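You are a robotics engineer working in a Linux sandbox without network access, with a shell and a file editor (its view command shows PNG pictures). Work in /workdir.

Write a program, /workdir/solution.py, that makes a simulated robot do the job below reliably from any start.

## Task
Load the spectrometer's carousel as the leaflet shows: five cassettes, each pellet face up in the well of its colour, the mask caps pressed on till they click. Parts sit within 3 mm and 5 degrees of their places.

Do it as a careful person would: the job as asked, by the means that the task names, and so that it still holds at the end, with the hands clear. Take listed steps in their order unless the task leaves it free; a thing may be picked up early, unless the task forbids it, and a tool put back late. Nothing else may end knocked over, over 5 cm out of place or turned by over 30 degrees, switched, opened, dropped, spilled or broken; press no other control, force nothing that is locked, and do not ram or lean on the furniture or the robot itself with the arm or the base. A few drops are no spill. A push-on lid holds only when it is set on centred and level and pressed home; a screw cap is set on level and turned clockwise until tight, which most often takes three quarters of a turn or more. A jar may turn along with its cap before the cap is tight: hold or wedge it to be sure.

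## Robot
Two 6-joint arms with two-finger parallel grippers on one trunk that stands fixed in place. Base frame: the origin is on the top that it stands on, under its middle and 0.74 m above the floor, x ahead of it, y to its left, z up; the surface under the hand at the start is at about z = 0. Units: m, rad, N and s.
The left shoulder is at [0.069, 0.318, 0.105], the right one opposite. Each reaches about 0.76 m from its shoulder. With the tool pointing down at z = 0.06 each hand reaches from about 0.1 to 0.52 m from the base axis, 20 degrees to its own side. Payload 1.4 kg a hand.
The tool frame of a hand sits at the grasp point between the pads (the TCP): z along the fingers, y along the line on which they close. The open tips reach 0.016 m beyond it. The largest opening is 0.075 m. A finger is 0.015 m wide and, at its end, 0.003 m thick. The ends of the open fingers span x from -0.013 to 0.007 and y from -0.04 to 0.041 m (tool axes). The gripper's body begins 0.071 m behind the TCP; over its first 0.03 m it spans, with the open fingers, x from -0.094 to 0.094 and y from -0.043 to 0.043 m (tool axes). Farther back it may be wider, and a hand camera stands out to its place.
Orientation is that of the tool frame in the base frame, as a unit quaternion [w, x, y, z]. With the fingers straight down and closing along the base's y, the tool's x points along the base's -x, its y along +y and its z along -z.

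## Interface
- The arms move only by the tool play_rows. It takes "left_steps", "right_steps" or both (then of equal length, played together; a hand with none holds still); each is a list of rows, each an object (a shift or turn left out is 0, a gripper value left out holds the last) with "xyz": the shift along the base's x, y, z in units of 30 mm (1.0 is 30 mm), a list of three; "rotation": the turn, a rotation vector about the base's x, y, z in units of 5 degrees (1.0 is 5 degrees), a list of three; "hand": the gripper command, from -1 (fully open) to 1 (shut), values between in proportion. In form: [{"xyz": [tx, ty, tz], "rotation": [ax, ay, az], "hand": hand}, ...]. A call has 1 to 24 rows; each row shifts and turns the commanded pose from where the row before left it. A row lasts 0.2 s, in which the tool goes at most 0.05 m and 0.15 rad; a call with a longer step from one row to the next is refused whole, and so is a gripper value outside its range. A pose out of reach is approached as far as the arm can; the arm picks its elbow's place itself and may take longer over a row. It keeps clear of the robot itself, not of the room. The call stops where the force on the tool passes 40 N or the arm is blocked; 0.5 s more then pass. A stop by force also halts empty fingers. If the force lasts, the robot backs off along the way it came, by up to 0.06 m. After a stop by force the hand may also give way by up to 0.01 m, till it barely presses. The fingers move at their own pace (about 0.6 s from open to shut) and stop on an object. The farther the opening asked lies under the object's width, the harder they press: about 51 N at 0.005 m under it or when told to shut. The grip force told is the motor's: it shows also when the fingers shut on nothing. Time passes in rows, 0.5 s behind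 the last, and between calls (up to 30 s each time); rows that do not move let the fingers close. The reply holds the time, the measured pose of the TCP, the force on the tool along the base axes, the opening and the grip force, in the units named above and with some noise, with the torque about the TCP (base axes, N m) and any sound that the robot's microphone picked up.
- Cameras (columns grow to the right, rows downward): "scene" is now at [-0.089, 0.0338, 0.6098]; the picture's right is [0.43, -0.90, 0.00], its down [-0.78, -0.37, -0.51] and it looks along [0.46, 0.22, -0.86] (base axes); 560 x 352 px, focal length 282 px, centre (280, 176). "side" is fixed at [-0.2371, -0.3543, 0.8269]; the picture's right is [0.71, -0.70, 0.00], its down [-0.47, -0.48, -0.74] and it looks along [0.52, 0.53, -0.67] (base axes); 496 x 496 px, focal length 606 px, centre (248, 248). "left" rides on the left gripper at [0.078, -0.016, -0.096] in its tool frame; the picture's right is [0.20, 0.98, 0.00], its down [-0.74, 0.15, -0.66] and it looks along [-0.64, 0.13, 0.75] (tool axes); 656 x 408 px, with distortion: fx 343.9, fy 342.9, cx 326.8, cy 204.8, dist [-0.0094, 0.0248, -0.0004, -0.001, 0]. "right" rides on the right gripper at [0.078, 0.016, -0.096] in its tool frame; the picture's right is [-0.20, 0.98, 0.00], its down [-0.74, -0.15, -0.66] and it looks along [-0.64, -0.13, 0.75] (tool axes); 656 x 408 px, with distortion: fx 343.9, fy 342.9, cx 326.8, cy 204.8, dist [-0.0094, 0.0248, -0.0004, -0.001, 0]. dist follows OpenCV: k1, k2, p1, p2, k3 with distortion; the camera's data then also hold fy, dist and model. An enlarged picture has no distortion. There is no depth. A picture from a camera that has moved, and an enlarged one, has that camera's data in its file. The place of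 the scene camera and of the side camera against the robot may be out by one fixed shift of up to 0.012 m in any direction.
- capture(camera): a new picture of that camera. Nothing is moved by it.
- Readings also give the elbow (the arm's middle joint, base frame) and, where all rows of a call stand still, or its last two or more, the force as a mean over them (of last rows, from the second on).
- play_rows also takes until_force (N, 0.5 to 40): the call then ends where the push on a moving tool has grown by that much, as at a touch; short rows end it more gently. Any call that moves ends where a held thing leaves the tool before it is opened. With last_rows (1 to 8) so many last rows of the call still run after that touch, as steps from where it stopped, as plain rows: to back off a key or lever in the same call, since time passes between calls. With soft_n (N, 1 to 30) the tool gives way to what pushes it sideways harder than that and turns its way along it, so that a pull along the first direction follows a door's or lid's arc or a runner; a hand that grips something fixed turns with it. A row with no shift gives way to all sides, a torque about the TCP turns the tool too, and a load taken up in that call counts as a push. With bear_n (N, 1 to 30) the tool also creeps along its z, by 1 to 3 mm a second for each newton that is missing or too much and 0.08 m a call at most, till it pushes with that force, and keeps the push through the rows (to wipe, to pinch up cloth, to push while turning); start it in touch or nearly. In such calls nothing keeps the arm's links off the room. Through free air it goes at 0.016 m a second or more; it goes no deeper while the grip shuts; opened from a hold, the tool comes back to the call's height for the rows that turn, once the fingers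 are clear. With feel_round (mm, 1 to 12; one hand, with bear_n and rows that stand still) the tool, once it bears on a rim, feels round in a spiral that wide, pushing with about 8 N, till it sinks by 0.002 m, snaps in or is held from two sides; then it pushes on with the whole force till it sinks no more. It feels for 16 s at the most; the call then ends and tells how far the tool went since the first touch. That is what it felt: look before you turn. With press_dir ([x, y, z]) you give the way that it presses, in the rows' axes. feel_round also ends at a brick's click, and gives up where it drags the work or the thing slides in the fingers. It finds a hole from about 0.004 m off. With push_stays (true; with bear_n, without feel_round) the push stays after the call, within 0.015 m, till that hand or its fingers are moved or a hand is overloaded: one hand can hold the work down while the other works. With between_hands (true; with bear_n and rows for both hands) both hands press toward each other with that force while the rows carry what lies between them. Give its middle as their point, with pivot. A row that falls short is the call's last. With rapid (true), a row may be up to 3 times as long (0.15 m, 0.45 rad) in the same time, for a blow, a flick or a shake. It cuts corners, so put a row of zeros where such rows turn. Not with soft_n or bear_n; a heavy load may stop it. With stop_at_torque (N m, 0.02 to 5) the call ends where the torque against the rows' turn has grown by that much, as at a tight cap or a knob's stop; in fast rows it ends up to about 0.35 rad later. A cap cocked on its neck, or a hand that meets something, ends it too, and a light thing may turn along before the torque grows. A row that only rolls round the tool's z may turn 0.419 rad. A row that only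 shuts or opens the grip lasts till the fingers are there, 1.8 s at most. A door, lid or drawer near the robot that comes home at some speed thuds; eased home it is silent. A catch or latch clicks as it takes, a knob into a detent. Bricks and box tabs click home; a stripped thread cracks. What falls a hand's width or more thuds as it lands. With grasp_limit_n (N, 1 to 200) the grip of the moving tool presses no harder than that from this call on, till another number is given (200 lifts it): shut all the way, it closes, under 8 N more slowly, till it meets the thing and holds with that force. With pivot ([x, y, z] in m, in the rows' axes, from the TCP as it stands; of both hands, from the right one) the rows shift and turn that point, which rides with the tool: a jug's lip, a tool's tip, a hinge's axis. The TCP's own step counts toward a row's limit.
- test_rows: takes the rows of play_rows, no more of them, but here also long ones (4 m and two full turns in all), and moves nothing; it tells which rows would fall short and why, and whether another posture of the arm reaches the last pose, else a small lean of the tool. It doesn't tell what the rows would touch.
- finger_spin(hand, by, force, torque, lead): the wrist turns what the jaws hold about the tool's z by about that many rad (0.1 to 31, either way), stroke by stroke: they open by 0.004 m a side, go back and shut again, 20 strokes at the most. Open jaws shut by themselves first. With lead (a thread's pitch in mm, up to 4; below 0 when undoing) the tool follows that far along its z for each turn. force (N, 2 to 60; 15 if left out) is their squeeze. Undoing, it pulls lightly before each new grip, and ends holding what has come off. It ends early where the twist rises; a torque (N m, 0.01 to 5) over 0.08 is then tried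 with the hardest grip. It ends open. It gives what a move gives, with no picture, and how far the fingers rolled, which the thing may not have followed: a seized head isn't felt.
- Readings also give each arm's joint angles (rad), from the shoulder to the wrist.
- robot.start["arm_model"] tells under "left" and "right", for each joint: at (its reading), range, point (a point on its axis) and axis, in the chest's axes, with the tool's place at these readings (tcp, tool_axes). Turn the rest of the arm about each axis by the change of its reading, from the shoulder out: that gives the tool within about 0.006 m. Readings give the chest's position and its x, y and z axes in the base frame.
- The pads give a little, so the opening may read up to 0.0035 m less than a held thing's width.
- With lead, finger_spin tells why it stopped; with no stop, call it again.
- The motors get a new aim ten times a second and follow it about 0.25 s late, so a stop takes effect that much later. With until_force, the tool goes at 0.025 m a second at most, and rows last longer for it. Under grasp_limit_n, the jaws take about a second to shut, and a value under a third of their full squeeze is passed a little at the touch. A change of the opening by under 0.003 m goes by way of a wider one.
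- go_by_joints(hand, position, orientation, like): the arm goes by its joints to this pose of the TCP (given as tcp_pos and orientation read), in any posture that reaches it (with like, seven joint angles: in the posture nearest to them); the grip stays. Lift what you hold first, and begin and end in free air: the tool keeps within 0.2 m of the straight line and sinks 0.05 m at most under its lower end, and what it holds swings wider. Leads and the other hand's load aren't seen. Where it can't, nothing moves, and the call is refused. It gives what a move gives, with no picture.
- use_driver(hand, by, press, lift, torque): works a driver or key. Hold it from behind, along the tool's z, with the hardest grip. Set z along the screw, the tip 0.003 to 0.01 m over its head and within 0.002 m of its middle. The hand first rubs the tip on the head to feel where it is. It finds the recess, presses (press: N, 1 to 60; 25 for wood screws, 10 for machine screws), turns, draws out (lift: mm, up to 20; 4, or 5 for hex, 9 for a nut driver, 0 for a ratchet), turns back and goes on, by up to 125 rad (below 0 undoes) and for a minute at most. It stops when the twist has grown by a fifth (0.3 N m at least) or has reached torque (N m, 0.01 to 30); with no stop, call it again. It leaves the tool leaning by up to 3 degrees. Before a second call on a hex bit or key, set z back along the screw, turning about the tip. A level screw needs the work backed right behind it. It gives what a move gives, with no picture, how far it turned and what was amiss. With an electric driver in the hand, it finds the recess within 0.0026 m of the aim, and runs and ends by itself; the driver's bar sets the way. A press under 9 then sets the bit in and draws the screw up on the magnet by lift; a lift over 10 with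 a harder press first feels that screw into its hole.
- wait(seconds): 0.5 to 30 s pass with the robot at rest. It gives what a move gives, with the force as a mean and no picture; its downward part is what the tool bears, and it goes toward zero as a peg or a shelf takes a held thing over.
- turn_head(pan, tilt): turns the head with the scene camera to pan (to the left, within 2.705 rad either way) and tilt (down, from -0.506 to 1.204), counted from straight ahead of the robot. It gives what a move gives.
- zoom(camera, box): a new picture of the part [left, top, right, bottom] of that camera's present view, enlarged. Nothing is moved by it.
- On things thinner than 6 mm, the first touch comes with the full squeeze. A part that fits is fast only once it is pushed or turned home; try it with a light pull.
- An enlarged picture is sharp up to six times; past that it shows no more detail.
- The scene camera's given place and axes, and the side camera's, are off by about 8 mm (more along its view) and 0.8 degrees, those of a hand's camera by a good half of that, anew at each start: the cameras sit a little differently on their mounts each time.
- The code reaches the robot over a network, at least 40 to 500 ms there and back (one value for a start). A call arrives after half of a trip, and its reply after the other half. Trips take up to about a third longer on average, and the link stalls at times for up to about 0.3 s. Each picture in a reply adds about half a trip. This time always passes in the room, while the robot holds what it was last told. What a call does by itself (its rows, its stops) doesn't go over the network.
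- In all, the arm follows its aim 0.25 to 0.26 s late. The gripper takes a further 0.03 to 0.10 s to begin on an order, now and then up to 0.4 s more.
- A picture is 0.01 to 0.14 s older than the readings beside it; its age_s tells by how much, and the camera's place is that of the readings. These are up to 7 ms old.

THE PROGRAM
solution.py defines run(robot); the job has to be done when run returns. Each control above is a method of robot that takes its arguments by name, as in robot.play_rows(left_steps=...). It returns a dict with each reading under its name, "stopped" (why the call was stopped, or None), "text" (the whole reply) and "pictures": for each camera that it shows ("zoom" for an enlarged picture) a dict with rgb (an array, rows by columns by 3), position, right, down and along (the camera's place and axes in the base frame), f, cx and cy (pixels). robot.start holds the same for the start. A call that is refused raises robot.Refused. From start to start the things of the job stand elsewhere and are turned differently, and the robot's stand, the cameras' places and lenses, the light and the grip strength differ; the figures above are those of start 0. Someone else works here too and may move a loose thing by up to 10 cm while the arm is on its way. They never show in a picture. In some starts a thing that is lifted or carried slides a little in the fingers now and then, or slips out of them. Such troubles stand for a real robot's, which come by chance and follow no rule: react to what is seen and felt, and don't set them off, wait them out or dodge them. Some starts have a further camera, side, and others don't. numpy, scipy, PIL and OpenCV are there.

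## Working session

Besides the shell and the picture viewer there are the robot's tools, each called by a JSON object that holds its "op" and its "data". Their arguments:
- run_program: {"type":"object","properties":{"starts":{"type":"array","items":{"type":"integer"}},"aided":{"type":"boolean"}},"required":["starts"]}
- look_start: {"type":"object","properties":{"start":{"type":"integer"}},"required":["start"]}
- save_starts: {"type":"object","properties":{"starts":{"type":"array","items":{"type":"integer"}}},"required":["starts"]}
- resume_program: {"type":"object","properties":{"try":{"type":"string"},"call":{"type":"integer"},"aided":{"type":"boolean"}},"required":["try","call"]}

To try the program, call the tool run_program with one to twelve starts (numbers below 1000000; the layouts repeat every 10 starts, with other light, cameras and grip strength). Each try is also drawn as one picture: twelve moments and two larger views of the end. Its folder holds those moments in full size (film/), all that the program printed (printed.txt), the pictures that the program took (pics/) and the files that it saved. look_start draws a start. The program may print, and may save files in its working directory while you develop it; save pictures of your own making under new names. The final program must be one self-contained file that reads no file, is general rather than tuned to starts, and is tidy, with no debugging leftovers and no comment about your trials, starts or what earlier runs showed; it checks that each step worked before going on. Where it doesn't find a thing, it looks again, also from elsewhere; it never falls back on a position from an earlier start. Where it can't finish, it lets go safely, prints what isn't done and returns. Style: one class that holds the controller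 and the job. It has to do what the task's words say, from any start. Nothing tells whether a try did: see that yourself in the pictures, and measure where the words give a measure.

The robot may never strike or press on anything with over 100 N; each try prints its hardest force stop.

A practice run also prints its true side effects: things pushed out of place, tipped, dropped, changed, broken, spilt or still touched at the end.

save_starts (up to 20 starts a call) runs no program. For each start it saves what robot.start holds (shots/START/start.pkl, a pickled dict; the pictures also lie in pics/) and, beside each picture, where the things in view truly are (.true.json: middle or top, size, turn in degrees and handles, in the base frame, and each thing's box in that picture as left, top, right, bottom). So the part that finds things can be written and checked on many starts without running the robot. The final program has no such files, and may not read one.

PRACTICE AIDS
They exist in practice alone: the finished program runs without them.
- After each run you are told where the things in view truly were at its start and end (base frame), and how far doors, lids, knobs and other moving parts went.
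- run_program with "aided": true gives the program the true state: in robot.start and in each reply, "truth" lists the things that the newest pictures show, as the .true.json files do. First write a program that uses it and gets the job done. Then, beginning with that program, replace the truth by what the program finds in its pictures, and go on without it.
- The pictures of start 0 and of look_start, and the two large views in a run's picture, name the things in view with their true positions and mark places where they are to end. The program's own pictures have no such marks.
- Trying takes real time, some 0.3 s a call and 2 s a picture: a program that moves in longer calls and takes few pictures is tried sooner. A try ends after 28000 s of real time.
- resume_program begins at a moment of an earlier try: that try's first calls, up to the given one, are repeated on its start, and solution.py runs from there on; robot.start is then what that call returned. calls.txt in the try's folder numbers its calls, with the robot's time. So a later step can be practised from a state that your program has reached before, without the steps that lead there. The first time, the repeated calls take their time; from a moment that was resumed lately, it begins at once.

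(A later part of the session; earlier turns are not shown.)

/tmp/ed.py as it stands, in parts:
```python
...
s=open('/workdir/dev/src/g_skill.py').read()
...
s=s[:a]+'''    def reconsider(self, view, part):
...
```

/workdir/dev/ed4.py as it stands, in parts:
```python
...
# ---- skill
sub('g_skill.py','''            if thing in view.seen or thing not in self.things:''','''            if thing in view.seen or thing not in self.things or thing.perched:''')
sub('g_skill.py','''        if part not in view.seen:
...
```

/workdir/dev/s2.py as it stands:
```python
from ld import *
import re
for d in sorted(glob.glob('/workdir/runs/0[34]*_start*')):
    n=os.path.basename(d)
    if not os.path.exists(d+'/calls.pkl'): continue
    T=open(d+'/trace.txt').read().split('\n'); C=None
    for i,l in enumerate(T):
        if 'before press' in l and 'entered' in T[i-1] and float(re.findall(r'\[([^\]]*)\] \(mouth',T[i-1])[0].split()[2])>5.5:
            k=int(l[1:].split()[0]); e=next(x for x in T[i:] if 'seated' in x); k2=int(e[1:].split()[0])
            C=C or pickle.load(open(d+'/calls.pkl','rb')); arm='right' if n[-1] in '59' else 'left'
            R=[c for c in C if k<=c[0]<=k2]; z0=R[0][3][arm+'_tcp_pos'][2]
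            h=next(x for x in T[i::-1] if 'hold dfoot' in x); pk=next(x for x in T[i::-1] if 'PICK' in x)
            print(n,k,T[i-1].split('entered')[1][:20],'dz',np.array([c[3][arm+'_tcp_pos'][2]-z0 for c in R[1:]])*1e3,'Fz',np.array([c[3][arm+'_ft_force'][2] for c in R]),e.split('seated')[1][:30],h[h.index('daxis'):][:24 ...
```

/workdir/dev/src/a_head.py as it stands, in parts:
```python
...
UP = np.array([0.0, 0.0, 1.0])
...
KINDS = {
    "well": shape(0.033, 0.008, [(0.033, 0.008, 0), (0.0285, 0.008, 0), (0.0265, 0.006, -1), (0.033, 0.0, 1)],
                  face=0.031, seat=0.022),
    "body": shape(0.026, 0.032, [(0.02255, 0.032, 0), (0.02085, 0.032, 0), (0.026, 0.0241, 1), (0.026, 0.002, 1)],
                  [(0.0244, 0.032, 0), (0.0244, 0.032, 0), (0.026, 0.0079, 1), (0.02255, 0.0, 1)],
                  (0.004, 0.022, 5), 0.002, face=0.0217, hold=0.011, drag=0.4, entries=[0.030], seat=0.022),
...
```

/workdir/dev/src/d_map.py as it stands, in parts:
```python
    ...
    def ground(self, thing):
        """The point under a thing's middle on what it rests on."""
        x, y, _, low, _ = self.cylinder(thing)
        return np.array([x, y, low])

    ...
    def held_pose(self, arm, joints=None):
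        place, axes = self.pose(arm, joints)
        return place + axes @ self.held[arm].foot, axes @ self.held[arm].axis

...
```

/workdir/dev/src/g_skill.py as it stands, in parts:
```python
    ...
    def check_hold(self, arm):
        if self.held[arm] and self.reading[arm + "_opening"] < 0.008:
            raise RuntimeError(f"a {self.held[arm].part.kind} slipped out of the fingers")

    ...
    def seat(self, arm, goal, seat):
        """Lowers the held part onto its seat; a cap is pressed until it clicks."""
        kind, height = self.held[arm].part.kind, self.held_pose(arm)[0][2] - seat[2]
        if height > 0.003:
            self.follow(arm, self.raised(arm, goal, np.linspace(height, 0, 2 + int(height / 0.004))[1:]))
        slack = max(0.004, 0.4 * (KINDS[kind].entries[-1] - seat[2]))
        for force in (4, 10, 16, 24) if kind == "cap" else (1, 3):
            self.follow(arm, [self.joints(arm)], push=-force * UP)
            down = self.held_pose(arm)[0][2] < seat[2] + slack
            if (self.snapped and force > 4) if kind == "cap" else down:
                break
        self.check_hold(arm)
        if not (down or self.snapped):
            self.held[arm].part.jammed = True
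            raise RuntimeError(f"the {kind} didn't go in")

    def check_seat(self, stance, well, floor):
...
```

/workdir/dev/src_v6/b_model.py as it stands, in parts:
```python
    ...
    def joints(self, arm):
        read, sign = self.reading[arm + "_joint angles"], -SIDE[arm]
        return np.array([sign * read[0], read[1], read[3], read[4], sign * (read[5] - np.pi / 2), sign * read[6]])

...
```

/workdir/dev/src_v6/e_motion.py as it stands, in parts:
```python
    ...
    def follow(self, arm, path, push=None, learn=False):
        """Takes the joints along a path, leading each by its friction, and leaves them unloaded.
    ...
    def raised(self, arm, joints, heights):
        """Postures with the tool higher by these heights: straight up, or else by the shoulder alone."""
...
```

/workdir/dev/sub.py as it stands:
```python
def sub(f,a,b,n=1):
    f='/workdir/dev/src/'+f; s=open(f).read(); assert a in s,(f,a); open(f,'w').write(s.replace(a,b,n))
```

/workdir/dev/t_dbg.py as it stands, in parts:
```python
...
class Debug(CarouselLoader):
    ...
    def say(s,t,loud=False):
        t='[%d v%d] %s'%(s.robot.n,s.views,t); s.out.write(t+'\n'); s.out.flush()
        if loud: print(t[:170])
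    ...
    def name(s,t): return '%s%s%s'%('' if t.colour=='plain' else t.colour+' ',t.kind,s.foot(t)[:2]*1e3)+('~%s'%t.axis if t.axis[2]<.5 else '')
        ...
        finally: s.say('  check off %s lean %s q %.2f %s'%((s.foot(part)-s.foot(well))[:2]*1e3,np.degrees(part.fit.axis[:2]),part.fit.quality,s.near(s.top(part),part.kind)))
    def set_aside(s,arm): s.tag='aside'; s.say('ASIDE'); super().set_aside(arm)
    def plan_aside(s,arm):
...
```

```bash
cd /workdir/dev; export OMP_NUM_THREADS=1 OPENBLAS_NUM_THREADS=1; python3 s2.py 2>&1 | tail -32 | cut -c1-230
```

```text
031_start25 679  [-0.2  0.1  7.6] (m dz [-0.2 -0.2 -0.8 -9.4] Fz [ 0.   3.4  1.5  8.5 11.9]  [-5.1 -0.4 -1.9] snap True F  daxis [-0.3  0.   0.1] a lean 0.30
032_start43 588  [ 1.1 -0.6  9. ] (m dz [ -2.   -1.8  -7.8 -11. ] Fz [ 3.1  7.8  6.3  4.3 11.5]  [-5.   0.4 -2.5] snap True F  daxis [-0.6  0.   0.3] a lean 0.40
032_start47 808  [ 0.9 -0.5  8.7] (m dz [-0.1 -0.2 -0.8 -2.7 -7.1] Fz [ 3.5  6.8  4.9 10.2 14.3 19.5]  [-3.3  1.7  0.5] snap False F daxis [-0.4  0.   0.2] a lean 0.50
032_start49 462  [-0.7 -0.9  8.4] (m dz [-0.1 -0.6 -2.1 -3.9 -7.9] Fz [ 1.9  4.8  1.8  7.1 15.1 21.3]  [-4.  -1.   0.5] snap False F daxis [-0.7 -0.   0.3] a lean 0.40
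032_start51 823  [-0.5 -0.2  8.1] (m dz [-7.3 -7.7 -8.8] Fz [-0.1  0.6  4.3  9.5]  [-2.8  1.2 -0.7] snap True F  daxis [-3.  -0.   1.3] a lean 0.40
037_start46 798  [ 1.3 -0.2  6.9] (m dz [-1.6 -1.8 -6.3 -9.5] Fz [ 1.6  4.5  3.6  8.4 13.7]  [-5.5  1.3 -3.2] snap True F  daxis [-0.2  0.   0.1] a lean 0.50
037_start61 709  [-2.   0.3  6.8] (m dz [-5.8 -6.4 -7.6] Fz [-2.2 -1.4  4.4  9.7]  [-1.9 -2.4 -0.9] snap True F  daxis [-0.4  0.   0.1] a lean 0.30
037_start64 543  [-4.8  1.9  7.9] (m dz [-5.5 -6.9 -7.9] Fz [ 2.4  1.  -0.5  6.3]  [-2.5 -2.7  0.1] snap True F  daxis [-0.3  0.   0.1] a lean 0.40
037_start64 699  [0.3 0.1 8.4] (mout dz [ -0.9  -1.   -2.  -10.3] Fz [ 0.9  4.   3.9  8.9 11.2]  [-5.1  1.1 -2. ] snap True F  daxis [-0.4  0.   0.2] a lean 0.40
037_start73 560  [0.6 0.3 8.5] (mout dz [  0.5   0.7  -0.8  -2.7 -11.2] Fz [ 3.   6.3  2.   7.4 12.4 10.9]  [-7.4 -0.5 -2.9] snap True F  daxis [-0.6  0.   0.3] a lean 0.40
037_start77 565  [0.2 0.3 7.4] (mout dz [-5.6 -6.  -7.6] Fz [-0.8 -0.4  4.1  8.1]  [-2.5 -0.1 -0.9] snap True F  daxis [-0.3  0.   0.1] a lean 0.40
037_start78 583  [ 0.2 -0.6  8. ] (m dz [ -0.4  -0.4  -2.   -4.3 -17.8] Fz [ 0.9  6.4  6.9 11.1 16.6 19.3]  [-8.9 -0.8 -9.3] snap True F  daxis [-0.2  0.   0.1] a lean 0.40
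037_start78 656  [0.2 1.2 8.2] (mout dz [  0.1   0.2  -1.6  -3.7 -14.8] Fz [ 0.3  5.2  6.7 10.2 13.2 16.2]  [-9.2 -0.7 -6.1] snap True F  daxis [-0.2  0.   0.1] a lean 0.50
040_start82 942  [1.2 0.8 7.6] (mout dz [-1.8 -1.8 -7.4] Fz [1.1 4.9 4.3 6. ]  [-2.2  0.7  0.5] snap True F  daxis [-1.5  0.   0.5] a lean 0.30
040_start86 774  [0.8 0.5 8. ] (mout dz [-7.2 -7.6 -8.4] Fz [1.2 2.7 2.6 9.1]  [-2.2 -0.5 -0.6] snap True F  daxis [-0.4 -0.   0.3] a lean 0.60
040_start87 584  [ 0.2 -0.1  8.8] (m dz [-0.2 -0.3 -1.  -9.2] Fz [ 0.1  5.2  4.2 10.6 11.5]  [-1.2  1.2 -0.7] snap True F  daxis [-0.3  0.   0.1] a lean 0.20
040_start88 658  [ 0.1 -0.1  7.6] (m dz [  0.2  -0.3  -1.8  -3.9 -14.1] Fz [ 0.7  6.6  3.2  9.4 14.9 19.4]  [-5.  -2.1 -6.2] snap True F  daxis [-0.3  0.   0.1] a lean 0.30
040_start89 632  [ 0.5 -0.2  7.8] (m dz [ 0.1 -0.3 -2.  -4.9 -1.3] Fz [-0.6  4.   5.3  9.8 15.3  3.6]  [ 4.8 -1.1  8.3] snap False F daxis [-2.7  0.   2. ] a lean 0.60
040_start89 660  [-0.5 -0.2  6.3] (m dz [-6.2 -7.3 -8.9] Fz [2.7 1.4 5.5 9.3]  [-3.3 -1.3 -2.2] snap True F  daxis [-2.   0.   1.6] a lean 0.60
040_start89 876  [ 1.  -0.1  8.5] (m dz [-0.6 -0.7 -1.5 -3.  -8.9] Fz [ 2.1  5.9  4.2  8.1 13.9  2.3]  [-1.3  0.2  0.4] snap True F  daxis [-0.1  0.   0. ] a lean 0.30
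```

```bash
cd /workdir; sed -n '/\[6[0-9][0-9] /p' runs/040_start89/trace.txt | cut -c1-190 | head -50
```

```text
[600 v77]   settle [-0.4 -0.5 -0.3] -> [-0.1  0.1 -0. ] in 3
[601 v77]   entered [-0.6 -0.2  2.5] (mouth 8)
[601 v77]   before press: snapped False body truth[ 446. -132.   38.] tilt 0
[603 v77]    ~ play_rows ['heard: snap']
[603 v77]   seated [-2.5 -0.2 -1.1] snap True F [3.6, 1.4, 10.5] 
[607 v78]   look right seen 8 new [] lost [] missing []
[607 v78]   check off [-0.1 -0.2] lean [ 0.5 -0. ] q 0.92 
[607 v78] PICK right cap[ 657.8 -281.3] cost 2.0 lean 0.60 open 69 q [ -2.  52.  55.  39. -16. -18.]
[607 v78]   lookouts [array([ 4.5, -0.4, 49.3]), array([-11.3, -43.7,  49.3]), array([-23.6, -10.9,  89.3])] 0.2s
[612 v79]   look right seen 3 new [] lost [] missing []
[612 v79]   sight [ 0. -0.  0.] q 0.99 
[614 v79]   settle [-1.7 -1.8 -3.1] -> [ 0.7  1.7 -1.7] in 1
[618 v79]   settle [-7.8 -1.2 -9.6] -> [ 0.1 -0.2 -0.7] in 3
[620 v79]   held w 53.8 foot err [-0.2 -0.  -0.6]
[620 v79] INSERT cap white well[ 474.3 -262.7]
[620 v79]   lookouts [array([-0. ,  0. , 50.7]), array([20.6, 41.2, 50.7]), array([-29.1,  -7.3,  90.7])] 0.3s
[625 v80]   look right seen 5 new [] lost [] missing []
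[625 v80]   hold dfoot [ 1.5 -0.3 -1.1] daxis [-2.7  0.   2. ] at [ 472.  -266.2  113.3] 
[628 v80]   settle [-1.5  1.  -2.2] -> [-0.2 -0.3 -0.1] in 2
[629 v80]   entered [-0.7  0.1 15.7] (mouth 21)
[631 v80]   settle [-1.2  0.2 -2.9] -> [-0.1 -0.1 -0.1] in 1
[632 v80]   entered [ 0.5 -0.2  7.8] (mouth 8)
[632 v80]   before press: snapped False body truth[ 466. -264.   38.] tilt 0
[637 v80]    !! stopped in row 4 (right hand): the arm was blocked; the commanded pose is now the measured one | []
[637 v80]    ## play_rows ['stops so far: 1', 'stopped in row 4 (right hand): the arm was blocked; the commanded pose is now the measured one']
[639 v80]   seated [ 4.8 -1.1  8.3] snap False F [0.8, 0.3, 1.7] 
[639 v80] RECOVER RuntimeError: the right arm stopped: stopped in row 4 (right hand): the arm was blocked; the commanded pose is now the measured one
[640 v80] INSERT cap white well[ 474.2 -262.7]
[640 v80]   lookouts [array([-0. ,  0. , 50.7]), array([20.6, 41.2, 50.7]), array([-29.1,  -7.3,  90.7])] 0.3s
[645 v81]   look right seen 4 new [] lost [] missing []
[650 v82]   look right seen 5 new [] lost [] missing []
[650 v82]   hold dfoot [ 1.   0.3 -1. ] daxis [-2.   0.   1.6] at [ 492.5 -223.6  106.9] truth[ 504. -190.   62.] tilt 0
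[652 v82]   settle [-0.7  1.5 -1.7] -> [ 0.1 -0.2  0. ] in 1
[653 v82]   entered [-1.  -0.2 14.7] (mouth 21)
[659 v82]   settle [-0.9  1.6 -2.5] -> [0.  0.3 0. ] in 5
[660 v82]   entered [-0.5 -0.2  6.3] (mouth 8)
[660 v82]   before press: snapped False body truth[ 467. -264.   38.] tilt 0
[661 v82]    ~ play_rows ['heard: snap']
[663 v82]   seated [-3.3 -1.3 -2.2] snap True F [1.4, 0.2, 9.3] 
[667 v83]   look right seen 5 new [] lost [] missing []
[667 v83]   check off [ 0.5 -0.1] lean [ 0.3 -0. ] q 0.94 
[667 v83] PICK right cap[ 742.2 -342.4] cost 5.4 lean 0.90 open 69 q [-5. 59. 52. 15. -3.  1.] ASIDE
[667 v83]   lookouts [array([ 4.5, -0.7, 60. ]), array([-22.7,  36.5,  60. ]), array([-28.2, -33.3,  60. ])] 0.1s
[672 v84]   look right seen 2 new [] lost [] missing []
[672 v84]   sight [ 0.2 -0.1  0. ] q 0.96 
[674 v84]   settle [-0.7  0.7 -5.3] -> [ 0.3 -0.  -1. ] in 1
[679 v84]   settle [-0.2  1.5 -2.4] -> [0.4 0.1 0.4] in 4
[681 v84]   held w 54.0 foot err [ 0.6  0.  -0.1]
[681 v84] ASIDE
[681 v84]   spot [ 560. -390.    0.] axis [0. 0. 1.] fall 0.00 lean 0.90 0.5s
```

```bash
cd /workdir/dev; export OMP_NUM_THREADS=1 OPENBLAS_NUM_THREADS=1; cat > ed6.py <<'E'
from sub import sub
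sub('g_skill.py','''        kind, height = self.held[arm].part.kind, self.held_pose(arm)[0][2] - seat[2]
        if height > 0.003:
            self.follow(arm, self.raised(arm, goal, np.linspace(height, 0, 2 + int(height / 0.004))[1:]))
        slack = max(0.004, 0.4 * (KINDS[kind].entries[-1] - seat[2]))
        for force in (4, 10, 16, 24) if kind == "cap" else (1, 3):
            self.follow(arm, [self.joints(arm)], push=-force * UP)
            down = self.held_pose(arm)[0][2] < seat[2] + slack
            if (self.snapped and force > 4) if kind == "cap" else down:
                break
        self.check_hold(arm)
        if not (down or self.snapped):
            self.held[arm].part.jammed = True
            raise RuntimeError(f"the {kind} didn't go in")
''','''        def height():
            return self.held_pose(arm)[0][2] - seat[2]

        kind = self.held[arm].part.kind
        if height() > 0.003:
            self.follow(arm, self.raised(arm, goal, np.linspace(height(), 0, 2 + int(height() / 0.004))[1:]))
        for radius in (0.008, 0.016):
            if kind == "cap" and not self.snapped and height() > 0.005:
                self.stir(arm, radius)
        slack = max(0.004, 0.4 * (KINDS[kind].entries[-1] - seat[2]))
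        for force in (4, 10, 16, 24) if kind == "cap" else (1, 3):
            try:
                self.follow(arm, [self.joints(arm)], push=-force * UP)
            except RuntimeError:
                if not self.snapped or height() > slack:
                    raise
            if (self.snapped and force > 4) if kind == "cap" else height() < slack:
                break
        self.check_hold(arm)
        if height() >= slack and not self.snapped:
            self.held[arm].part.jammed = True
            raise RuntimeError(f"the {kind} didn't go in")

    def stir(self, arm, radius):
        """Circles the wrist by a small angle under a light push, so that a part on a rim finds its way down."""
        angles = np.arange(9) * np.pi / 4
        offsets = radius * (np.outer(np.cos(angles), np.eye(6)[3]) + np.outer(np.sin(angles), np.eye(6)[4]))
        self.follow(arm, self.joints(arm) + np.vstack([offsets, np.zeros(6)]), push=-2.5 * UP)
''')
sub('../t_dbg.py','''    def set_aside(s,arm):''','''    def stir(s,arm,radius):
        z=s.held_pose(arm)[0]; super().stir(arm,radius); s.say('  STIR %.3f moved %s snap %s'%(radius,(s.held_pose(arm)[0]-z)*1e3,s.snapped))
    def overlook(s): s.tag='overlook'; s.say('OVERLOOK'); super().overlook()
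    def discover_perched(s,views,kind):
        t=time.time(); before=list(s.things); super().discover_perched(views,kind)
        s.say('  perched %s in %d views: %s %.0fs'%(kind,len(views),['%s z %.0f axis %s'%(s.name(p),s.ground(p)[2]*1e3,np.round(p.axis*100)) for p in s.things if p not in before],time.time()-t))
    def set_aside(s,arm):''')
E
python3 ed6.py; ./build.sh t_dbg.py t_h3.py; grep -n "linear_sum_assignment\|product(" src/*.py | head
```

```text
2101 ../solution.py
src/a_head.py:12:from scipy.optimize import linear_sum_assignment
src/f_plan.py:103:        for (tip, headings), lean in product(ways, leans):
src/f_plan.py:154:                         for heading, lean, roll in product(headings, leans, (-np.pi / 2, np.pi / 2))])
src/f_plan.py:227:                  product((0.05, 0.1), turn(2, np.arange(8) * np.pi / 4)[..., 0], (0.0, 0.04))]
```

```bash
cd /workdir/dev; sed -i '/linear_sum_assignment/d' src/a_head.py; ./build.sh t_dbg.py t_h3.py
```

```text
2100 ../solution.py
```

{"op": "run_program", "data": {"starts": [90,91,92,93,94,95,96,97,98,99], "aided": true}}

```text
start 90: the program ran to its end; ended at 1440 s after 911 calls; force stops 0; side effects: none; picture: runs/041_start90/film.png
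truly, at the start (base frame, m): cassette body middle [0.195, 0.449, 0.016], turned 84.0 degrees; pellet support middle [0.309, 0.548, 0.02], turned -110.0 degrees; red ore pellet middle [0.114, 0.092, 0.006], turned -127.0 degrees; cassette body middle [0.311, 0.653, 0.016], turned -99.0 degrees; pellet support middle [0.454, 0.652, 0.02], turned -24.0 degrees; white ore pellet middle [0.342, -0.016, 0.006], turned -166.0 degrees; cassette body middle [0.219, 0.687, 0.016], turned -163.0 degrees; pellet support middle [0.114, 0.51, 0.02], turned 167.0 degrees; orange ore pellet middle [0.449, 0.301, 0.006], turned -168.0 degrees; cassette body middle [0.304, 0.471, 0.016], turned -119.0 degrees; pellet support middle [0.433, 0.72, 0.02], turned 152.0 degrees; black ore pellet middle [0.242, 0.046, 0.006], turned 112.0 degrees; cassette body middle [0.399, 0.473, 0.016], turned 77.0 degrees; pellet support middle [0.281, 0.769, 0.02], turned 156.0 degrees; green ore pellet middle [0.314, 0.178, 0.006], turned 65.0 degrees; mask cap middle [0.145, 0.175, 0.015], turned 150.0 degrees
truly, at the end (base frame, m): cassette body middle [0.372, 0.259, 0.038], turned 5.0 degrees; pellet support middle [0.372, 0.259, 0.046], turned -167.0 degrees; red ore pellet middle [0.245, 0.3, 0.068], turned -37.0 degrees; cassette body middle [0.245, 0.3, 0.038], turned 104.0 degrees; pellet support middle [0.293, 0.367, 0.046], turned -47.0 degrees; white ore pellet middle [0.293, 0.234, 0.068], turned -138.0 degrees; cassette body middle [0.293, 0.367, 0.038], turned 140.0 degrees; pellet support middle [0.371, 0.341, 0.046], turned 159.0 degrees; orange ore pellet middle [0.372, 0.258, 0.068], turned -178.0 degrees; cassette body middle [0.371, 0.341, 0.038], turned -167.0 degrees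; pellet support middle [0.245, 0.3, 0.046], turned 143.0 degrees; black ore pellet middle [0.371, 0.342, 0.068], turned 177.0 degrees; cassette body middle [0.293, 0.234, 0.038], turned 29.0 degrees; pellet support middle [0.293, 0.234, 0.046], turned 69.0 degrees; green ore pellet middle [0.292, 0.367, 0.068], turned 169.0 degrees; mask cap middle [0.372, 0.259, 0.062], turned 164.0 degrees
[179 v29] DROP body from [253.8 302.3 110.2] carousel [323.3 296.1  22. ]
[288 v42]    !! stopped in row 9 (left hand): the held thing left the tool; the commanded pose is now the measured one | []
[411 v56] DROP support from [291.1 359.8 121.3] carousel [323.7 296.4  22. ]
[690 v89]    !! stopped in row 10 (left hand): the held thing left the tool; the commanded pose is now the measured one | []
[911 v123] END stacks [4, 4, 4, 4, 4] real 2151 sim 1440

start 91: the program ran to its end; ended at 1764 s after 1085 calls; force stops 0; side effects: none; picture: runs/041_start91/film.png
truly, at the start (base frame, m): cassette body middle [0.451, 0.387, 0.016], turned -122.0 degrees; pellet support middle [0.513, 0.569, 0.02], turned 114.0 degrees; red ore pellet middle [0.134, -0.252, 0.006], turned -136.0 degrees; cassette body middle [0.82, 0.413, 0.016], turned 171.0 degrees; pellet support middle [0.612, 0.2, 0.02], turned 144.0 degrees; white ore pellet middle [0.106, -0.053, 0.006], turned 104.0 degrees; cassette body middle [0.652, 0.47, 0.016], turned -3.0 degrees; pellet support middle [0.788, 0.568, 0.02], turned -37.0 degrees; orange ore pellet middle [0.237, 0.076, 0.006], turned 21.0 degrees; cassette body middle [0.608, 0.398, 0.016], turned 137.0 degrees; pellet support middle [0.591, 0.275, 0.02], turned -29.0 degrees; black ore pellet middle [0.318, 0.093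, 0.006], turned 32.0 degrees; cassette body middle [0.504, 0.316, 0.016], turned 171.0 degrees; pellet support middle [0.709, 0.351, 0.02], turned 109.0 degrees; green ore pellet middle [0.337, -0.19, 0.006], turned 119.0 degrees; mask cap middle [0.301, 0.243, 0.015], turned -34.0 degrees
truly, at the end (base frame, m): cassette body middle [0.504, 0.191, 0.038], turned -149.0 degrees; pellet support middle [0.504, 0.191, 0.046], turned 69.0 degrees; red ore pellet middle [0.386, 0.252, 0.068], turned -21.0 degrees; cassette body middle [0.386, 0.251, 0.038], turned 165.0 degrees; pellet support middle [0.466, 0.265, 0.046], turned 146.0 degrees; white ore pellet middle [0.373, 0.17, 0.068], turned 164.0 degrees; cassette body middle [0.372, 0.17, 0.038], turned -41.0 degrees; pellet support middle [0.373, 0.17, 0.046], turned 34.0 degrees; orange ore pellet middle [0.446, 0.133, 0.068], turned 50.0 degrees; cassette body middle [0.466, 0.264, 0.038], turned 122.0 degrees; pellet support middle [0.446, 0.133, 0.046], turned -50.0 degrees; black ore pellet middle [0.504, 0.191, 0.068], turned 67.0 degrees; cassette body middle [0.446, 0.133, 0.038], turned 95.0 degrees; pellet support middle [0.386, 0.252, 0.046], turned -171.0 degrees; green ore pellet middle [0.466, 0.265, 0.068], turned -176.0 degrees; mask cap middle [0.504, 0.191, 0.062], turned 6.0 degrees
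[405 v51] DROP support from [378.2 168.2 149.1] carousel [435.1 193.4  22. ]
[860 v111]    !! None | ['heard: thud']
[861 v111] DROP cap from [386.1 185.3 143.1] carousel [434.9 193.3  22. ]
[1085 v134] END stacks [4, 4, 4, 4, 4] real 2601 sim 1764

start 92: the program ran to its end; ended at 2064 s after 1073 calls; force stops 0; side effects: none; picture: runs/041_start92/film.png
truly, at the start (base frame, m): cassette body middle [0.491, 0.39, 0.016], turned 141.0 degrees; pellet support middle [0.673, 0.416, 0.02], turned -112.0 degrees; red ore pellet middle [0.04, 0.082, 0.006], turned -123.0 degrees; cassette body middle [0.586, 0.338, 0.016], turned 1.0 degrees; pellet support middle [0.822, 0.387, 0.02], turned -79.0 degrees; white ore pellet middle [0.206, 0.106, 0.006], turned 102.0 degrees; cassette body middle [0.629, 0.494, 0.016], turned -2.0 degrees; pellet support middle [0.733, 0.472, 0.02], turned -177.0 degrees; orange ore pellet middle [0.316, -0.218, 0.006], turned 108.0 degrees; cassette body middle [0.691, 0.564, 0.016], turned -112.0 degrees; pellet support middle [0.713, 0.303, 0.02], turned -52.0 degrees; black ore pellet middle [0.298, -0.096, 0.006], turned 139.0 degrees; cassette body middle [0.327, 0.395, 0.016], turned -43.0 degrees; pellet support middle [0.58, 0.156, 0.02], turned -56.0 degrees; green ore pellet middle [0.347, 0.118, 0.006], turned -7.0 degrees; mask cap middle [0.29, 0.261, 0.015], turned 153.0 degrees
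truly, at the end (base frame, m): cassette body middle [0.445, 0.133, 0.038], turned 106.0 degrees; pellet support middle [0.385, 0.252, 0.046], turned -140.0 degrees; red ore pellet middle [0.385, 0.252, 0.068], turned 32.0 degrees; cassette body middle [0.466, 0.264, 0.038], turned 19.0 degrees; pellet support middle [0.372, 0.17, 0.046], turned 75.0 degrees; white ore pellet middle [0.372, 0.17, 0.068], turned 132.0 degrees; cassette body middle [0.372, 0.17, 0.038], turned -52.0 degrees; pellet support middle [0.466, 0.265, 0.046], turned 154.0 degrees; orange ore pellet middle [0.445, 0.132, 0.068], turned 146.0 degrees; cassette body middle [0.385, 0.251, 0.038], turned -152.0 degrees; pellet support middle [0.445, 0.132, 0.046], turned -113.0 degrees; black ore pellet middle [0.504, 0.19, 0.068], turned -167.0 degrees; cassette body middle [0.504, 0.191, 0.038], turned -75.0 degrees; pellet support middle [0.504, 0.19, 0.046], turned -75.0 degrees; green ore pellet middle [0.466, 0.265, 0.068], turned -41.0 degrees; mask cap middle [0.445, 0.133, 0.062], turned 149.0 degrees
[341 v47] DROP support from [431.5 123.1 135. ] carousel [425.9 195.2  22. ]
[1026 v125]    !! None | ['heard: thud']
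[1027 v125] DROP cap from [430.1 173.9 177.9] carousel [425.5 195.2  22. ]
[1073 v130] END stacks [4, 4, 4, 4, 4] real 2723 sim 2064

start 93: the program ran to its end; ended at 1471 s after 920 calls; force stops 0; side effects: none; picture: runs/041_start93/film.png
truly, at the start (base frame, m): cassette body middle [0.194, 0.365, 0.016], turned -26.0 degrees; pellet support middle [0.441, 0.525, 0.02], turned -146.0 degrees; red ore pellet middle [0.422, -0.185, 0.006], turned 162.0 degrees; cassette body middle [0.448, 0.783, 0.016], turned -156.0 degrees; pellet support middle [0.161, 0.725, 0.02], turned 68.0 degrees; white ore pellet middle [0.218, -0.112, 0.006], turned 110.0 degrees; cassette body middle [0.135, 0.606, 0.016], turned 175.0 degrees; pellet support middle [0.223, 0.591, 0.02], turned 104.0 degrees; orange ore pellet middle [0.259, 0.141, 0.006], turned 3.0 degrees; cassette body middle [0.417, 0.676, 0.016], turned -33.0 degrees; pellet support middle [0.455, 0.345, 0.02], turned -125.0 degrees; black ore pellet middle [0.282, 0.038, 0.006], turned 122.0 degrees; cassette body middle [0.304, 0.731, 0.016], turned 36.0 degrees; pellet support middle [0.265, 0.518, 0.02], turned 138.0 degrees; green ore pellet middle [0.416, -0.116, 0.006], turned -11.0 degrees; mask cap middle [0.133, -0.086, 0.015], turned -51.0 degrees
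truly, at the end (base frame, m): cassette body middle [0.372, 0.34, 0.038], turned 0.0 degrees; pellet support middle [0.293, 0.367, 0.046], turned -171.0 degrees; red ore pellet middle [0.245, 0.3, 0.068], turned 164.0 degrees; cassette body middle [0.244, 0.3, 0.038], turned -177.0 degrees; pellet support middle [0.245, 0.3, 0.046], turned 19.0 degrees; white ore pellet middle [0.292, 0.234, 0.068], turned 153.0 degrees; cassette body middle [0.371, 0.259, 0.038], turned 140.0 degrees; pellet support middle [0.371, 0.34, 0.046], turned 49.0 degrees; orange ore pellet middle [0.371, 0.259, 0.068], turned 176.0 degrees; cassette body middle [0.293, 0.234, 0.038], turned -97.0 degrees; pellet support middle [0.292, 0.234, 0.046], turned -149.0 degrees; black ore pellet middle [0.371, 0.34, 0.068], turned -168.0 degrees; cassette body middle [0.293, 0.367, 0.038], turned -9.0 degrees; pellet support middle [0.371, 0.259, 0.046], turned 52.0 degrees; green ore pellet middle [0.293, 0.367, 0.068], turned 66.0 degrees; mask cap middle [0.372, 0.34, 0.062], turned 27.0 degrees
[96 v20]    !! stopped in row 9 (left hand): the held thing left the tool; the commanded pose is now the measured one | []
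[282 v42]    !! stopped in row 9 (left hand): the held thing left the tool; the commanded pose is now the measured one | []
[445 v63] DROP pellet from [356.3 263.8 146.9] carousel [309.1 303.5  22. ]
[573 v80] DROP pellet from [358.4 344.1 150.3] carousel [309.1 303.4  22. ]
[920 v120] END stacks [4, 4, 4, 4, 4] real 2228 sim 1471

start 94: the program ran to its end; ended at 1362 s after 788 calls; force stops 0; side effects: none; picture: runs/041_start94/film.png
truly, at the start (base frame, m): cassette body middle [0.487, 0.138, 0.016], turned 78.0 degrees; pellet support middle [0.51, 0.416, 0.02], turned 150.0 degrees; red ore pellet middle [0.069, -0.05, 0.006], turned 84.0 degrees; cassette body middle [0.41, 0.365, 0.016], turned -16.0 degrees; pellet support middle [0.673, 0.582, 0.02], turned 164.0 degrees; white ore pellet middle [0.199, 0.202, 0.006], turned -130.0 degrees; cassette body middle [0.212, 0.292, 0.016], turned 48.0 degrees; pellet support middle [0.674, 0.412, 0.02], turned -19.0 degrees; orange ore pellet middle [0.369, -0.151, 0.006], turned -176.0 degrees; cassette body middle [0.743, 0.47, 0.016], turned 125.0 degrees; pellet support middle [0.424, 0.515, 0.02], turned 150.0 degrees; black ore pellet middle [-0.117, -0.034, 0.006], turned 142.0 degrees; cassette body middle [0.406, 0.008, 0.016], turned 118.0 degrees; pellet support middle [0.515, 0.247, 0.02], turned -28.0 degrees; green ore pellet middle [0.065, 0.113, 0.006], turned 155.0 degrees; mask cap middle [0.179, -0.216, 0.015], turned -4.0 degrees
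truly, at the end (base frame, m): cassette body middle [0.302, 0.17, 0.038], turned 80.0 degrees; pellet support middle [0.397, 0.264, 0.046], turned 130.0 degrees; red ore pellet middle [0.314, 0.252, 0.068], turned 143.0 degrees; cassette body middle [0.375, 0.132, 0.038], turned -54.0 degrees; pellet support middle [0.314, 0.251, 0.046], turned -139.0 degrees; white ore pellet middle [0.301, 0.171, 0.068], turned -152.0 degrees; cassette body middle [0.433, 0.191, 0.038], turned 3.0 degrees; pellet support middle [0.302, 0.17, 0.046], turned -67.0 degrees; orange ore pellet middle [0.376, 0.133, 0.068], turned -155.0 degrees; cassette body middle [0.314, 0.251, 0.038], turned 138.0 degrees; pellet support middle [0.433, 0.192, 0.046], turned 111.0 degrees; black ore pellet middle [0.433, 0.192, 0.068], turned 173.0 degrees; cassette body middle [0.396, 0.264, 0.038], turned 154.0 degrees; pellet support middle [0.376, 0.133, 0.046], turned -49.0 degrees; green ore pellet middle [0.397, 0.265, 0.068], turned -150.0 degrees; mask cap middle [0.314, 0.251, 0.062], turned 71.0 degrees
[402 v55] DROP support from [322.8 253.  129.5] carousel [369.9 201.5  22. ]
[482 v66]    !! None | ['heard: thud']
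[483 v66] DROP pellet from [177.   41.8 153.2] carousel [369.9 201.6  22. ]
[788 v97] END stacks [4, 4, 4, 4, 4] real 1957 sim 1362

start 95: the program ran to its end; ended at 1484 s after 876 calls; force stops 0; side effects: none; picture: runs/041_start95/film.png
truly, at the start (base frame, m): cassette body middle [0.28, -0.021, 0.016], turned -41.0 degrees; pellet support middle [0.261, 0.077, 0.02], turned -42.0 degrees; red ore pellet middle [0.503, -0.113, 0.006], turned -25.0 degrees; cassette body middle [0.04, -0.109, 0.016], turned 48.0 degrees; pellet support middle [0.156, 0.025, 0.02], turned -171.0 degrees; white ore pellet middle [0.53, -0.179, 0.006], turned 70.0 degrees; cassette body middle [0.182, -0.217, 0.016], turned -176.0 degrees; pellet support middle [0.101, -0.068, 0.02], turned -6.0 degrees; orange ore pellet middle [0.754, -0.403, 0.006], turned 28.0 degrees; cassette body middle [-0.042, 0.202, 0.016], turned -137.0 degrees; pellet support middle [0.19, 0.096, 0.02], turned -86.0 degrees; black ore pellet middle [0.566, -0.515, 0.006], turned 117.0 degrees; cassette body middle [0.401, 0.018, 0.016], turned -13.0 degrees; pellet support middle [0.277, 0.194, 0.02], turned -131.0 degrees; green ore pellet middle [0.602, -0.23, 0.006], turned 12.0 degrees; mask cap middle [0.634, -0.311, 0.015], turned 24.0 degrees
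truly, at the end (base frame, m): cassette body middle [0.396, -0.193, 0.038], turned -125.0 degrees; pellet support middle [0.302, -0.099, 0.046], turned -67.0 degrees; red ore pellet middle [0.314, -0.181, 0.068], turned -33.0 degrees; cassette body middle [0.375, -0.061, 0.038], turned 22.0 degrees; pellet support middle [0.376, -0.061, 0.046], turned 153.0 degrees; white ore pellet middle [0.396, -0.193, 0.068], turned 43.0 degrees; cassette body middle [0.433, -0.12, 0.038], turned -144.0 degrees; pellet support middle [0.434, -0.119, 0.046], turned -59.0 degrees; orange ore pellet middle [0.434, -0.119, 0.068], turned 61.0 degrees; cassette body middle [0.315, -0.181, 0.038], turned 128.0 degrees; pellet support middle [0.395, -0.193, 0.046], turned -140.0 degrees; black ore pellet middle [0.376, -0.062, 0.068], turned 177.0 degrees; cassette body middle [0.302, -0.098, 0.038], turned 105.0 degrees; pellet support middle [0.315, -0.181, 0.046], turned -172.0 degrees; green ore pellet middle [0.302, -0.099, 0.068], turned 42.0 degrees; mask cap middle [0.302, -0.098, 0.062], turned 74.0 degrees
[153 v25] DROP body from [ 305.2 -106.4   97.2] carousel [ 371.1 -132.6   22. ]
[496 v58]    !! None | ['heard: thud']
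[497 v58] DROP pellet from [ 499.1 -178.4  121.7] carousel [ 371.5 -132.6   22. ]
[651 v75]    !! stopped in row 9 (right hand): the held thing left the tool; the commanded pose is now the measured one | []
[876 v96] END stacks [4, 4, 4, 4, 4] real 2163 sim 1484

start 96: the program ran to its end; ended at 1323 s after 731 calls; force stops 0; side effects: none; picture: runs/041_start96/film.png
truly, at the start (base frame, m): cassette body middle [0.273, 0.176, 0.016], turned -175.0 degrees; pellet support middle [0.442, 0.566, 0.02], turned -66.0 degrees; red ore pellet middle [0.074, 0.163, 0.006], turned 74.0 degrees; cassette body middle [0.28, 0.402, 0.016], turned 62.0 degrees; pellet support middle [0.575, 0.374, 0.02], turned 90.0 degrees; white ore pellet middle [0.242, -0.14, 0.006], turned -152.0 degrees; cassette body middle [0.442, 0.401, 0.016], turned -156.0 degrees; pellet support middle [0.674, 0.576, 0.02], turned 82.0 degrees; orange ore pellet middle [0.434, 0.145, 0.006], turned -119.0 degrees; cassette body middle [0.634, 0.678, 0.016], turned -78.0 degrees; pellet support middle [0.675, 0.379, 0.02], turned -158.0 degrees; black ore pellet middle [0.117, 0.352, 0.006], turned 141.0 degrees; cassette body middle [0.499, 0.228, 0.016], turned -15.0 degrees; pellet support middle [0.629, 0.491, 0.02], turned 38.0 degrees; green ore pellet middle [0.166, 0.136, 0.006], turned -70.0 degrees; mask cap middle [-0.035, -0.105, 0.015], turned 86.0 degrees
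truly, at the end (base frame, m): cassette body middle [0.396, 0.334, 0.038], turned 150.0 degrees; pellet support middle [0.433, 0.261, 0.046], turned -107.0 degrees; red ore pellet middle [0.074, 0.163, 0.006], turned 74.0 degrees; cassette body middle [0.433, 0.261, 0.038], turned -3.0 degrees; pellet support middle [0.396, 0.335, 0.046], turned 88.0 degrees; white ore pellet middle [0.242, -0.14, 0.006], turned -152.0 degrees; cassette body middle [0.375, 0.203, 0.038], turned 152.0 degrees; pellet support middle [0.674, 0.576, 0.02], turned 82.0 degrees; orange ore pellet middle [0.434, 0.145, 0.006], turned -119.0 degrees; cassette body middle [0.301, 0.24, 0.038], turned -155.0 degrees; pellet support middle [0.675, 0.379, 0.02], turned -158.0 degrees; black ore pellet middle [0.117, 0.352, 0.006], turned 141.0 degrees; cassette body middle [0.314, 0.322, 0.038], turned 29.0 degrees; pellet support middle [0.382, 0.25, 0.043], turned -75.0 degrees; green ore pellet middle [0.166, 0.136, 0.006], turned -70.0 degrees; mask cap middle [-0.035, -0.105, 0.015], turned 86.0 degrees
[355 v50] DROP support from [365.1 204.6 125.2] carousel [362.8 274.3  22. ]
Not done: the green well lacks its pellet, cap.
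Not done: the black well lacks its pellet, cap.
Not done: the orange well lacks its support, pellet, cap.
Not done: the white well lacks its support, pellet, cap.
Not done: the red well lacks its support, pellet, cap.
[731 v130] END stacks [2, 1, 2, 1, 1] real 1971 sim 1323

start 97: the program ran to its end; ended at 1612 s after 994 calls; force stops 0; side effects: none; picture: runs/041_start97/film.png
truly, at the start (base frame, m): cassette body middle [0.606, 0.481, 0.016], turned 118.0 degrees; pellet support middle [0.448, 0.366, 0.02], turned -158.0 degrees; red ore pellet middle [0.132, -0.046, 0.006], turned -164.0 degrees; cassette body middle [0.231, 0.319, 0.016], turned -90.0 degrees; pellet support middle [0.561, 0.395, 0.02], turned 1.0 degrees; white ore pellet middle [0.328, 0.016, 0.006], turned -135.0 degrees; cassette body middle [0.77, 0.451, 0.016], turned 2.0 degrees; pellet support middle [0.719, 0.526, 0.02], turned -74.0 degrees; orange ore pellet middle [0.016, 0.149, 0.006], turned 92.0 degrees; cassette body middle [0.343, 0.43, 0.016], turned 108.0 degrees; pellet support middle [0.572, 0.297, 0.02], turned -118.0 degrees; black ore pellet middle [0.222, -0.153, 0.006], turned -81.0 degrees; cassette body middle [0.662, 0.31, 0.016], turned -43.0 degrees; pellet support middle [0.513, 0.445, 0.02], turned 57.0 degrees; green ore pellet middle [-0.121, 0.007, 0.006], turned -11.0 degrees; mask cap middle [0.226, 0.115, 0.015], turned 123.0 degrees
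truly, at the end (base frame, m): cassette body middle [0.396, 0.264, 0.038], turned 93.0 degrees; pellet support middle [0.433, 0.191, 0.046], turned 178.0 degrees; red ore pellet middle [0.316, 0.252, 0.068], turned -95.0 degrees; cassette body middle [0.433, 0.191, 0.038], turned -144.0 degrees; pellet support middle [0.396, 0.264, 0.046], turned -16.0 degrees; white ore pellet middle [0.301, 0.171, 0.068], turned -107.0 degrees; cassette body middle [0.315, 0.251, 0.038], turned -30.0 degrees; pellet support middle [0.315, 0.252, 0.046], turned -101.0 degrees; orange ore pellet middle [0.374, 0.132, 0.068], turned 139.0 degrees; cassette body middle [0.375, 0.132, 0.038], turned 54.0 degrees; pellet support middle [0.301, 0.17, 0.046], turned -145.0 degrees; black ore pellet middle [0.434, 0.192, 0.068], turned -28.0 degrees; cassette body middle [0.301, 0.17, 0.038], turned -81.0 degrees; pellet support middle [0.374, 0.132, 0.046], turned 18.0 degrees; green ore pellet middle [0.397, 0.265, 0.068], turned 75.0 degrees; mask cap middle [0.396, 0.264, 0.062], turned -169.0 degrees
[253 v34] DROP body from [341.  272.5 112.9] carousel [362.8 193.1  22. ]
[669 v81] DROP cap from [359.8 113.3 123.8] carousel [362.3 192.8  22. ]
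[727 v90]    !! stopped in row 14 (left hand): the held thing left the tool; the commanded pose is now the measured one | []
[994 v121] END stacks [4, 4, 4, 4, 4] real 2320 sim 1612

start 98: the program ran to its end; ended at 1308 s after 696 calls; force stops 0; side effects: none; picture: runs/041_start98/film.png
truly, at the start (base frame, m): cassette body middle [0.641, 0.25, 0.016], turned -101.0 degrees; pellet support middle [0.63, 0.521, 0.02], turned -52.0 degrees; red ore pellet middle [0.309, -0.166, 0.006], turned 40.0 degrees; cassette body middle [0.316, 0.47, 0.016], turned 99.0 degrees; pellet support middle [0.414, 0.33, 0.02], turned -101.0 degrees; white ore pellet middle [0.554, 0.163, 0.006], turned 5.0 degrees; cassette body middle [0.44, 0.466, 0.016], turned -106.0 degrees; pellet support middle [0.631, 0.419, 0.02], turned 160.0 degrees; orange ore pellet middle [0.157, 0.138, 0.006], turned -121.0 degrees; cassette body middle [0.499, 0.392, 0.016], turned -58.0 degrees; pellet support middle [0.517, 0.226, 0.02], turned 103.0 degrees; black ore pellet middle [0.262, -0.22, 0.006], turned -10.0 degrees; cassette body middle [0.758, 0.478, 0.016], turned 167.0 degrees; pellet support middle [0.234, 0.33, 0.02], turned -135.0 degrees; green ore pellet middle [0.089, -0.054, 0.006], turned -47.0 degrees; mask cap middle [0.242, 0.085, 0.015], turned 85.0 degrees
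truly, at the end (base frame, m): cassette body middle [0.302, 0.17, 0.038], turned -148.0 degrees; pellet support middle [0.63, 0.521, 0.02], turned -52.0 degrees; red ore pellet middle [0.309, -0.166, 0.006], turned 40.0 degrees; cassette body middle [0.433, 0.19, 0.038], turned 66.0 degrees; pellet support middle [0.414, 0.33, 0.02], turned -101.0 degrees; white ore pellet middle [0.554, 0.163, 0.006], turned 5.0 degrees; cassette body middle [0.376, 0.133, 0.038], turned -161.0 degrees; pellet support middle [0.631, 0.419, 0.02], turned 160.0 degrees; orange ore pellet middle [0.157, 0.138, 0.006], turned -121.0 degrees; cassette body middle [0.396, 0.264, 0.038], turned -77.0 degrees; pellet support middle [0.517, 0.226, 0.02], turned 103.0 degrees; black ore pellet middle [0.262, -0.22, 0.006], turned -10.0 degrees; cassette body middle [0.309, 0.436, 0.016], turned 163.0 degrees; pellet support middle [0.234, 0.33, 0.02], turned -135.0 degrees; green ore pellet middle [0.089, -0.054, 0.006], turned -47.0 degrees; mask cap middle [0.242, 0.085, 0.015], turned 85.0 degrees
[157 v25] DROP body from [288.1 172.5  84.3] carousel [358.3 199.2  22. ]
Not done: the green well lacks its support, pellet, cap.
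Not done: the black well lacks its support, pellet, cap.
Not done: the orange well lacks its support, pellet, cap.
Not done: the white well lacks its body, support, pellet, cap.
Not done: the red well lacks its body, support, pellet, cap.
[696 v81] END stacks [0, 1, 1, 1, 0] real 1957 sim 1308

start 99: the program ran to its end; ended at 1532 s after 938 calls; force stops 0; side effects: none; picture: runs/041_start99/film.png
truly, at the start (base frame, m): cassette body middle [0.239, -0.263, 0.016], turned 149.0 degrees; pellet support middle [0.219, 0.138, 0.02], turned 23.0 degrees; red ore pellet middle [0.678, -0.571, 0.006], turned -56.0 degrees; cassette body middle [0.207, -0.1, 0.016], turned -57.0 degrees; pellet support middle [0.37, -0.086, 0.02], turned -95.0 degrees; white ore pellet middle [0.401, -0.348, 0.006], turned -28.0 degrees; cassette body middle [0.416, 0.006, 0.016], turned -19.0 degrees; pellet support middle [0.297, -0.154, 0.02], turned 31.0 degrees; orange ore pellet middle [0.529, -0.29, 0.006], turned -101.0 degrees; cassette body middle [0.114, 0.115, 0.016], turned -51.0 degrees; pellet support middle [0.541, -0.131, 0.02], turned 22.0 degrees; black ore pellet middle [0.434, -0.505, 0.006], turned 132.0 degrees; cassette body middle [0.283, 0.084, 0.016], turned -135.0 degrees; pellet support middle [0.139, 0.023, 0.02], turned -152.0 degrees; green ore pellet middle [0.614, -0.217, 0.006], turned 161.0 degrees; mask cap middle [0.536, -0.552, 0.015], turned 150.0 degrees
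truly, at the end (base frame, m): cassette body middle [0.503, -0.19, 0.038], turned -179.0 degrees; pellet support middle [0.372, -0.17, 0.046], turned -26.0 degrees; red ore pellet middle [0.385, -0.25, 0.068], turned -14.0 degrees; cassette body middle [0.446, -0.133, 0.038], turned -77.0 degrees; pellet support middle [0.467, -0.263, 0.046], turned -128.0 degrees; white ore pellet middle [0.467, -0.263, 0.068], turned -52.0 degrees; cassette body middle [0.385, -0.251, 0.038], turned -53.0 degrees; pellet support middle [0.503, -0.19, 0.046], turned 23.0 degrees; orange ore pellet middle [0.504, -0.19, 0.068], turned -62.0 degrees; cassette body middle [0.467, -0.263, 0.038], turned -141.0 degrees; pellet support middle [0.385, -0.25, 0.046], turned -1.0 degrees; black ore pellet middle [0.445, -0.132, 0.068], turned -174.0 degrees; cassette body middle [0.372, -0.17, 0.038], turned -174.0 degrees; pellet support middle [0.445, -0.132, 0.046], turned 154.0 degrees; green ore pellet middle [0.371, -0.17, 0.068], turned -101.0 degrees; mask cap middle [0.503, -0.19, 0.062], turned 149.0 degrees
[440 v59] DROP pellet from [ 365.1 -170.7  108.9] carousel [ 436.6 -198.7   22. ]
[654 v90]    !! None | ['heard: thud']
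[655 v90] DROP cap from [ 561.3 -298.7  144.9] carousel [ 436.6 -198.7   22. ]
[938 v127] END stacks [4, 4, 4, 4, 4] real 2245 sim 1532
```

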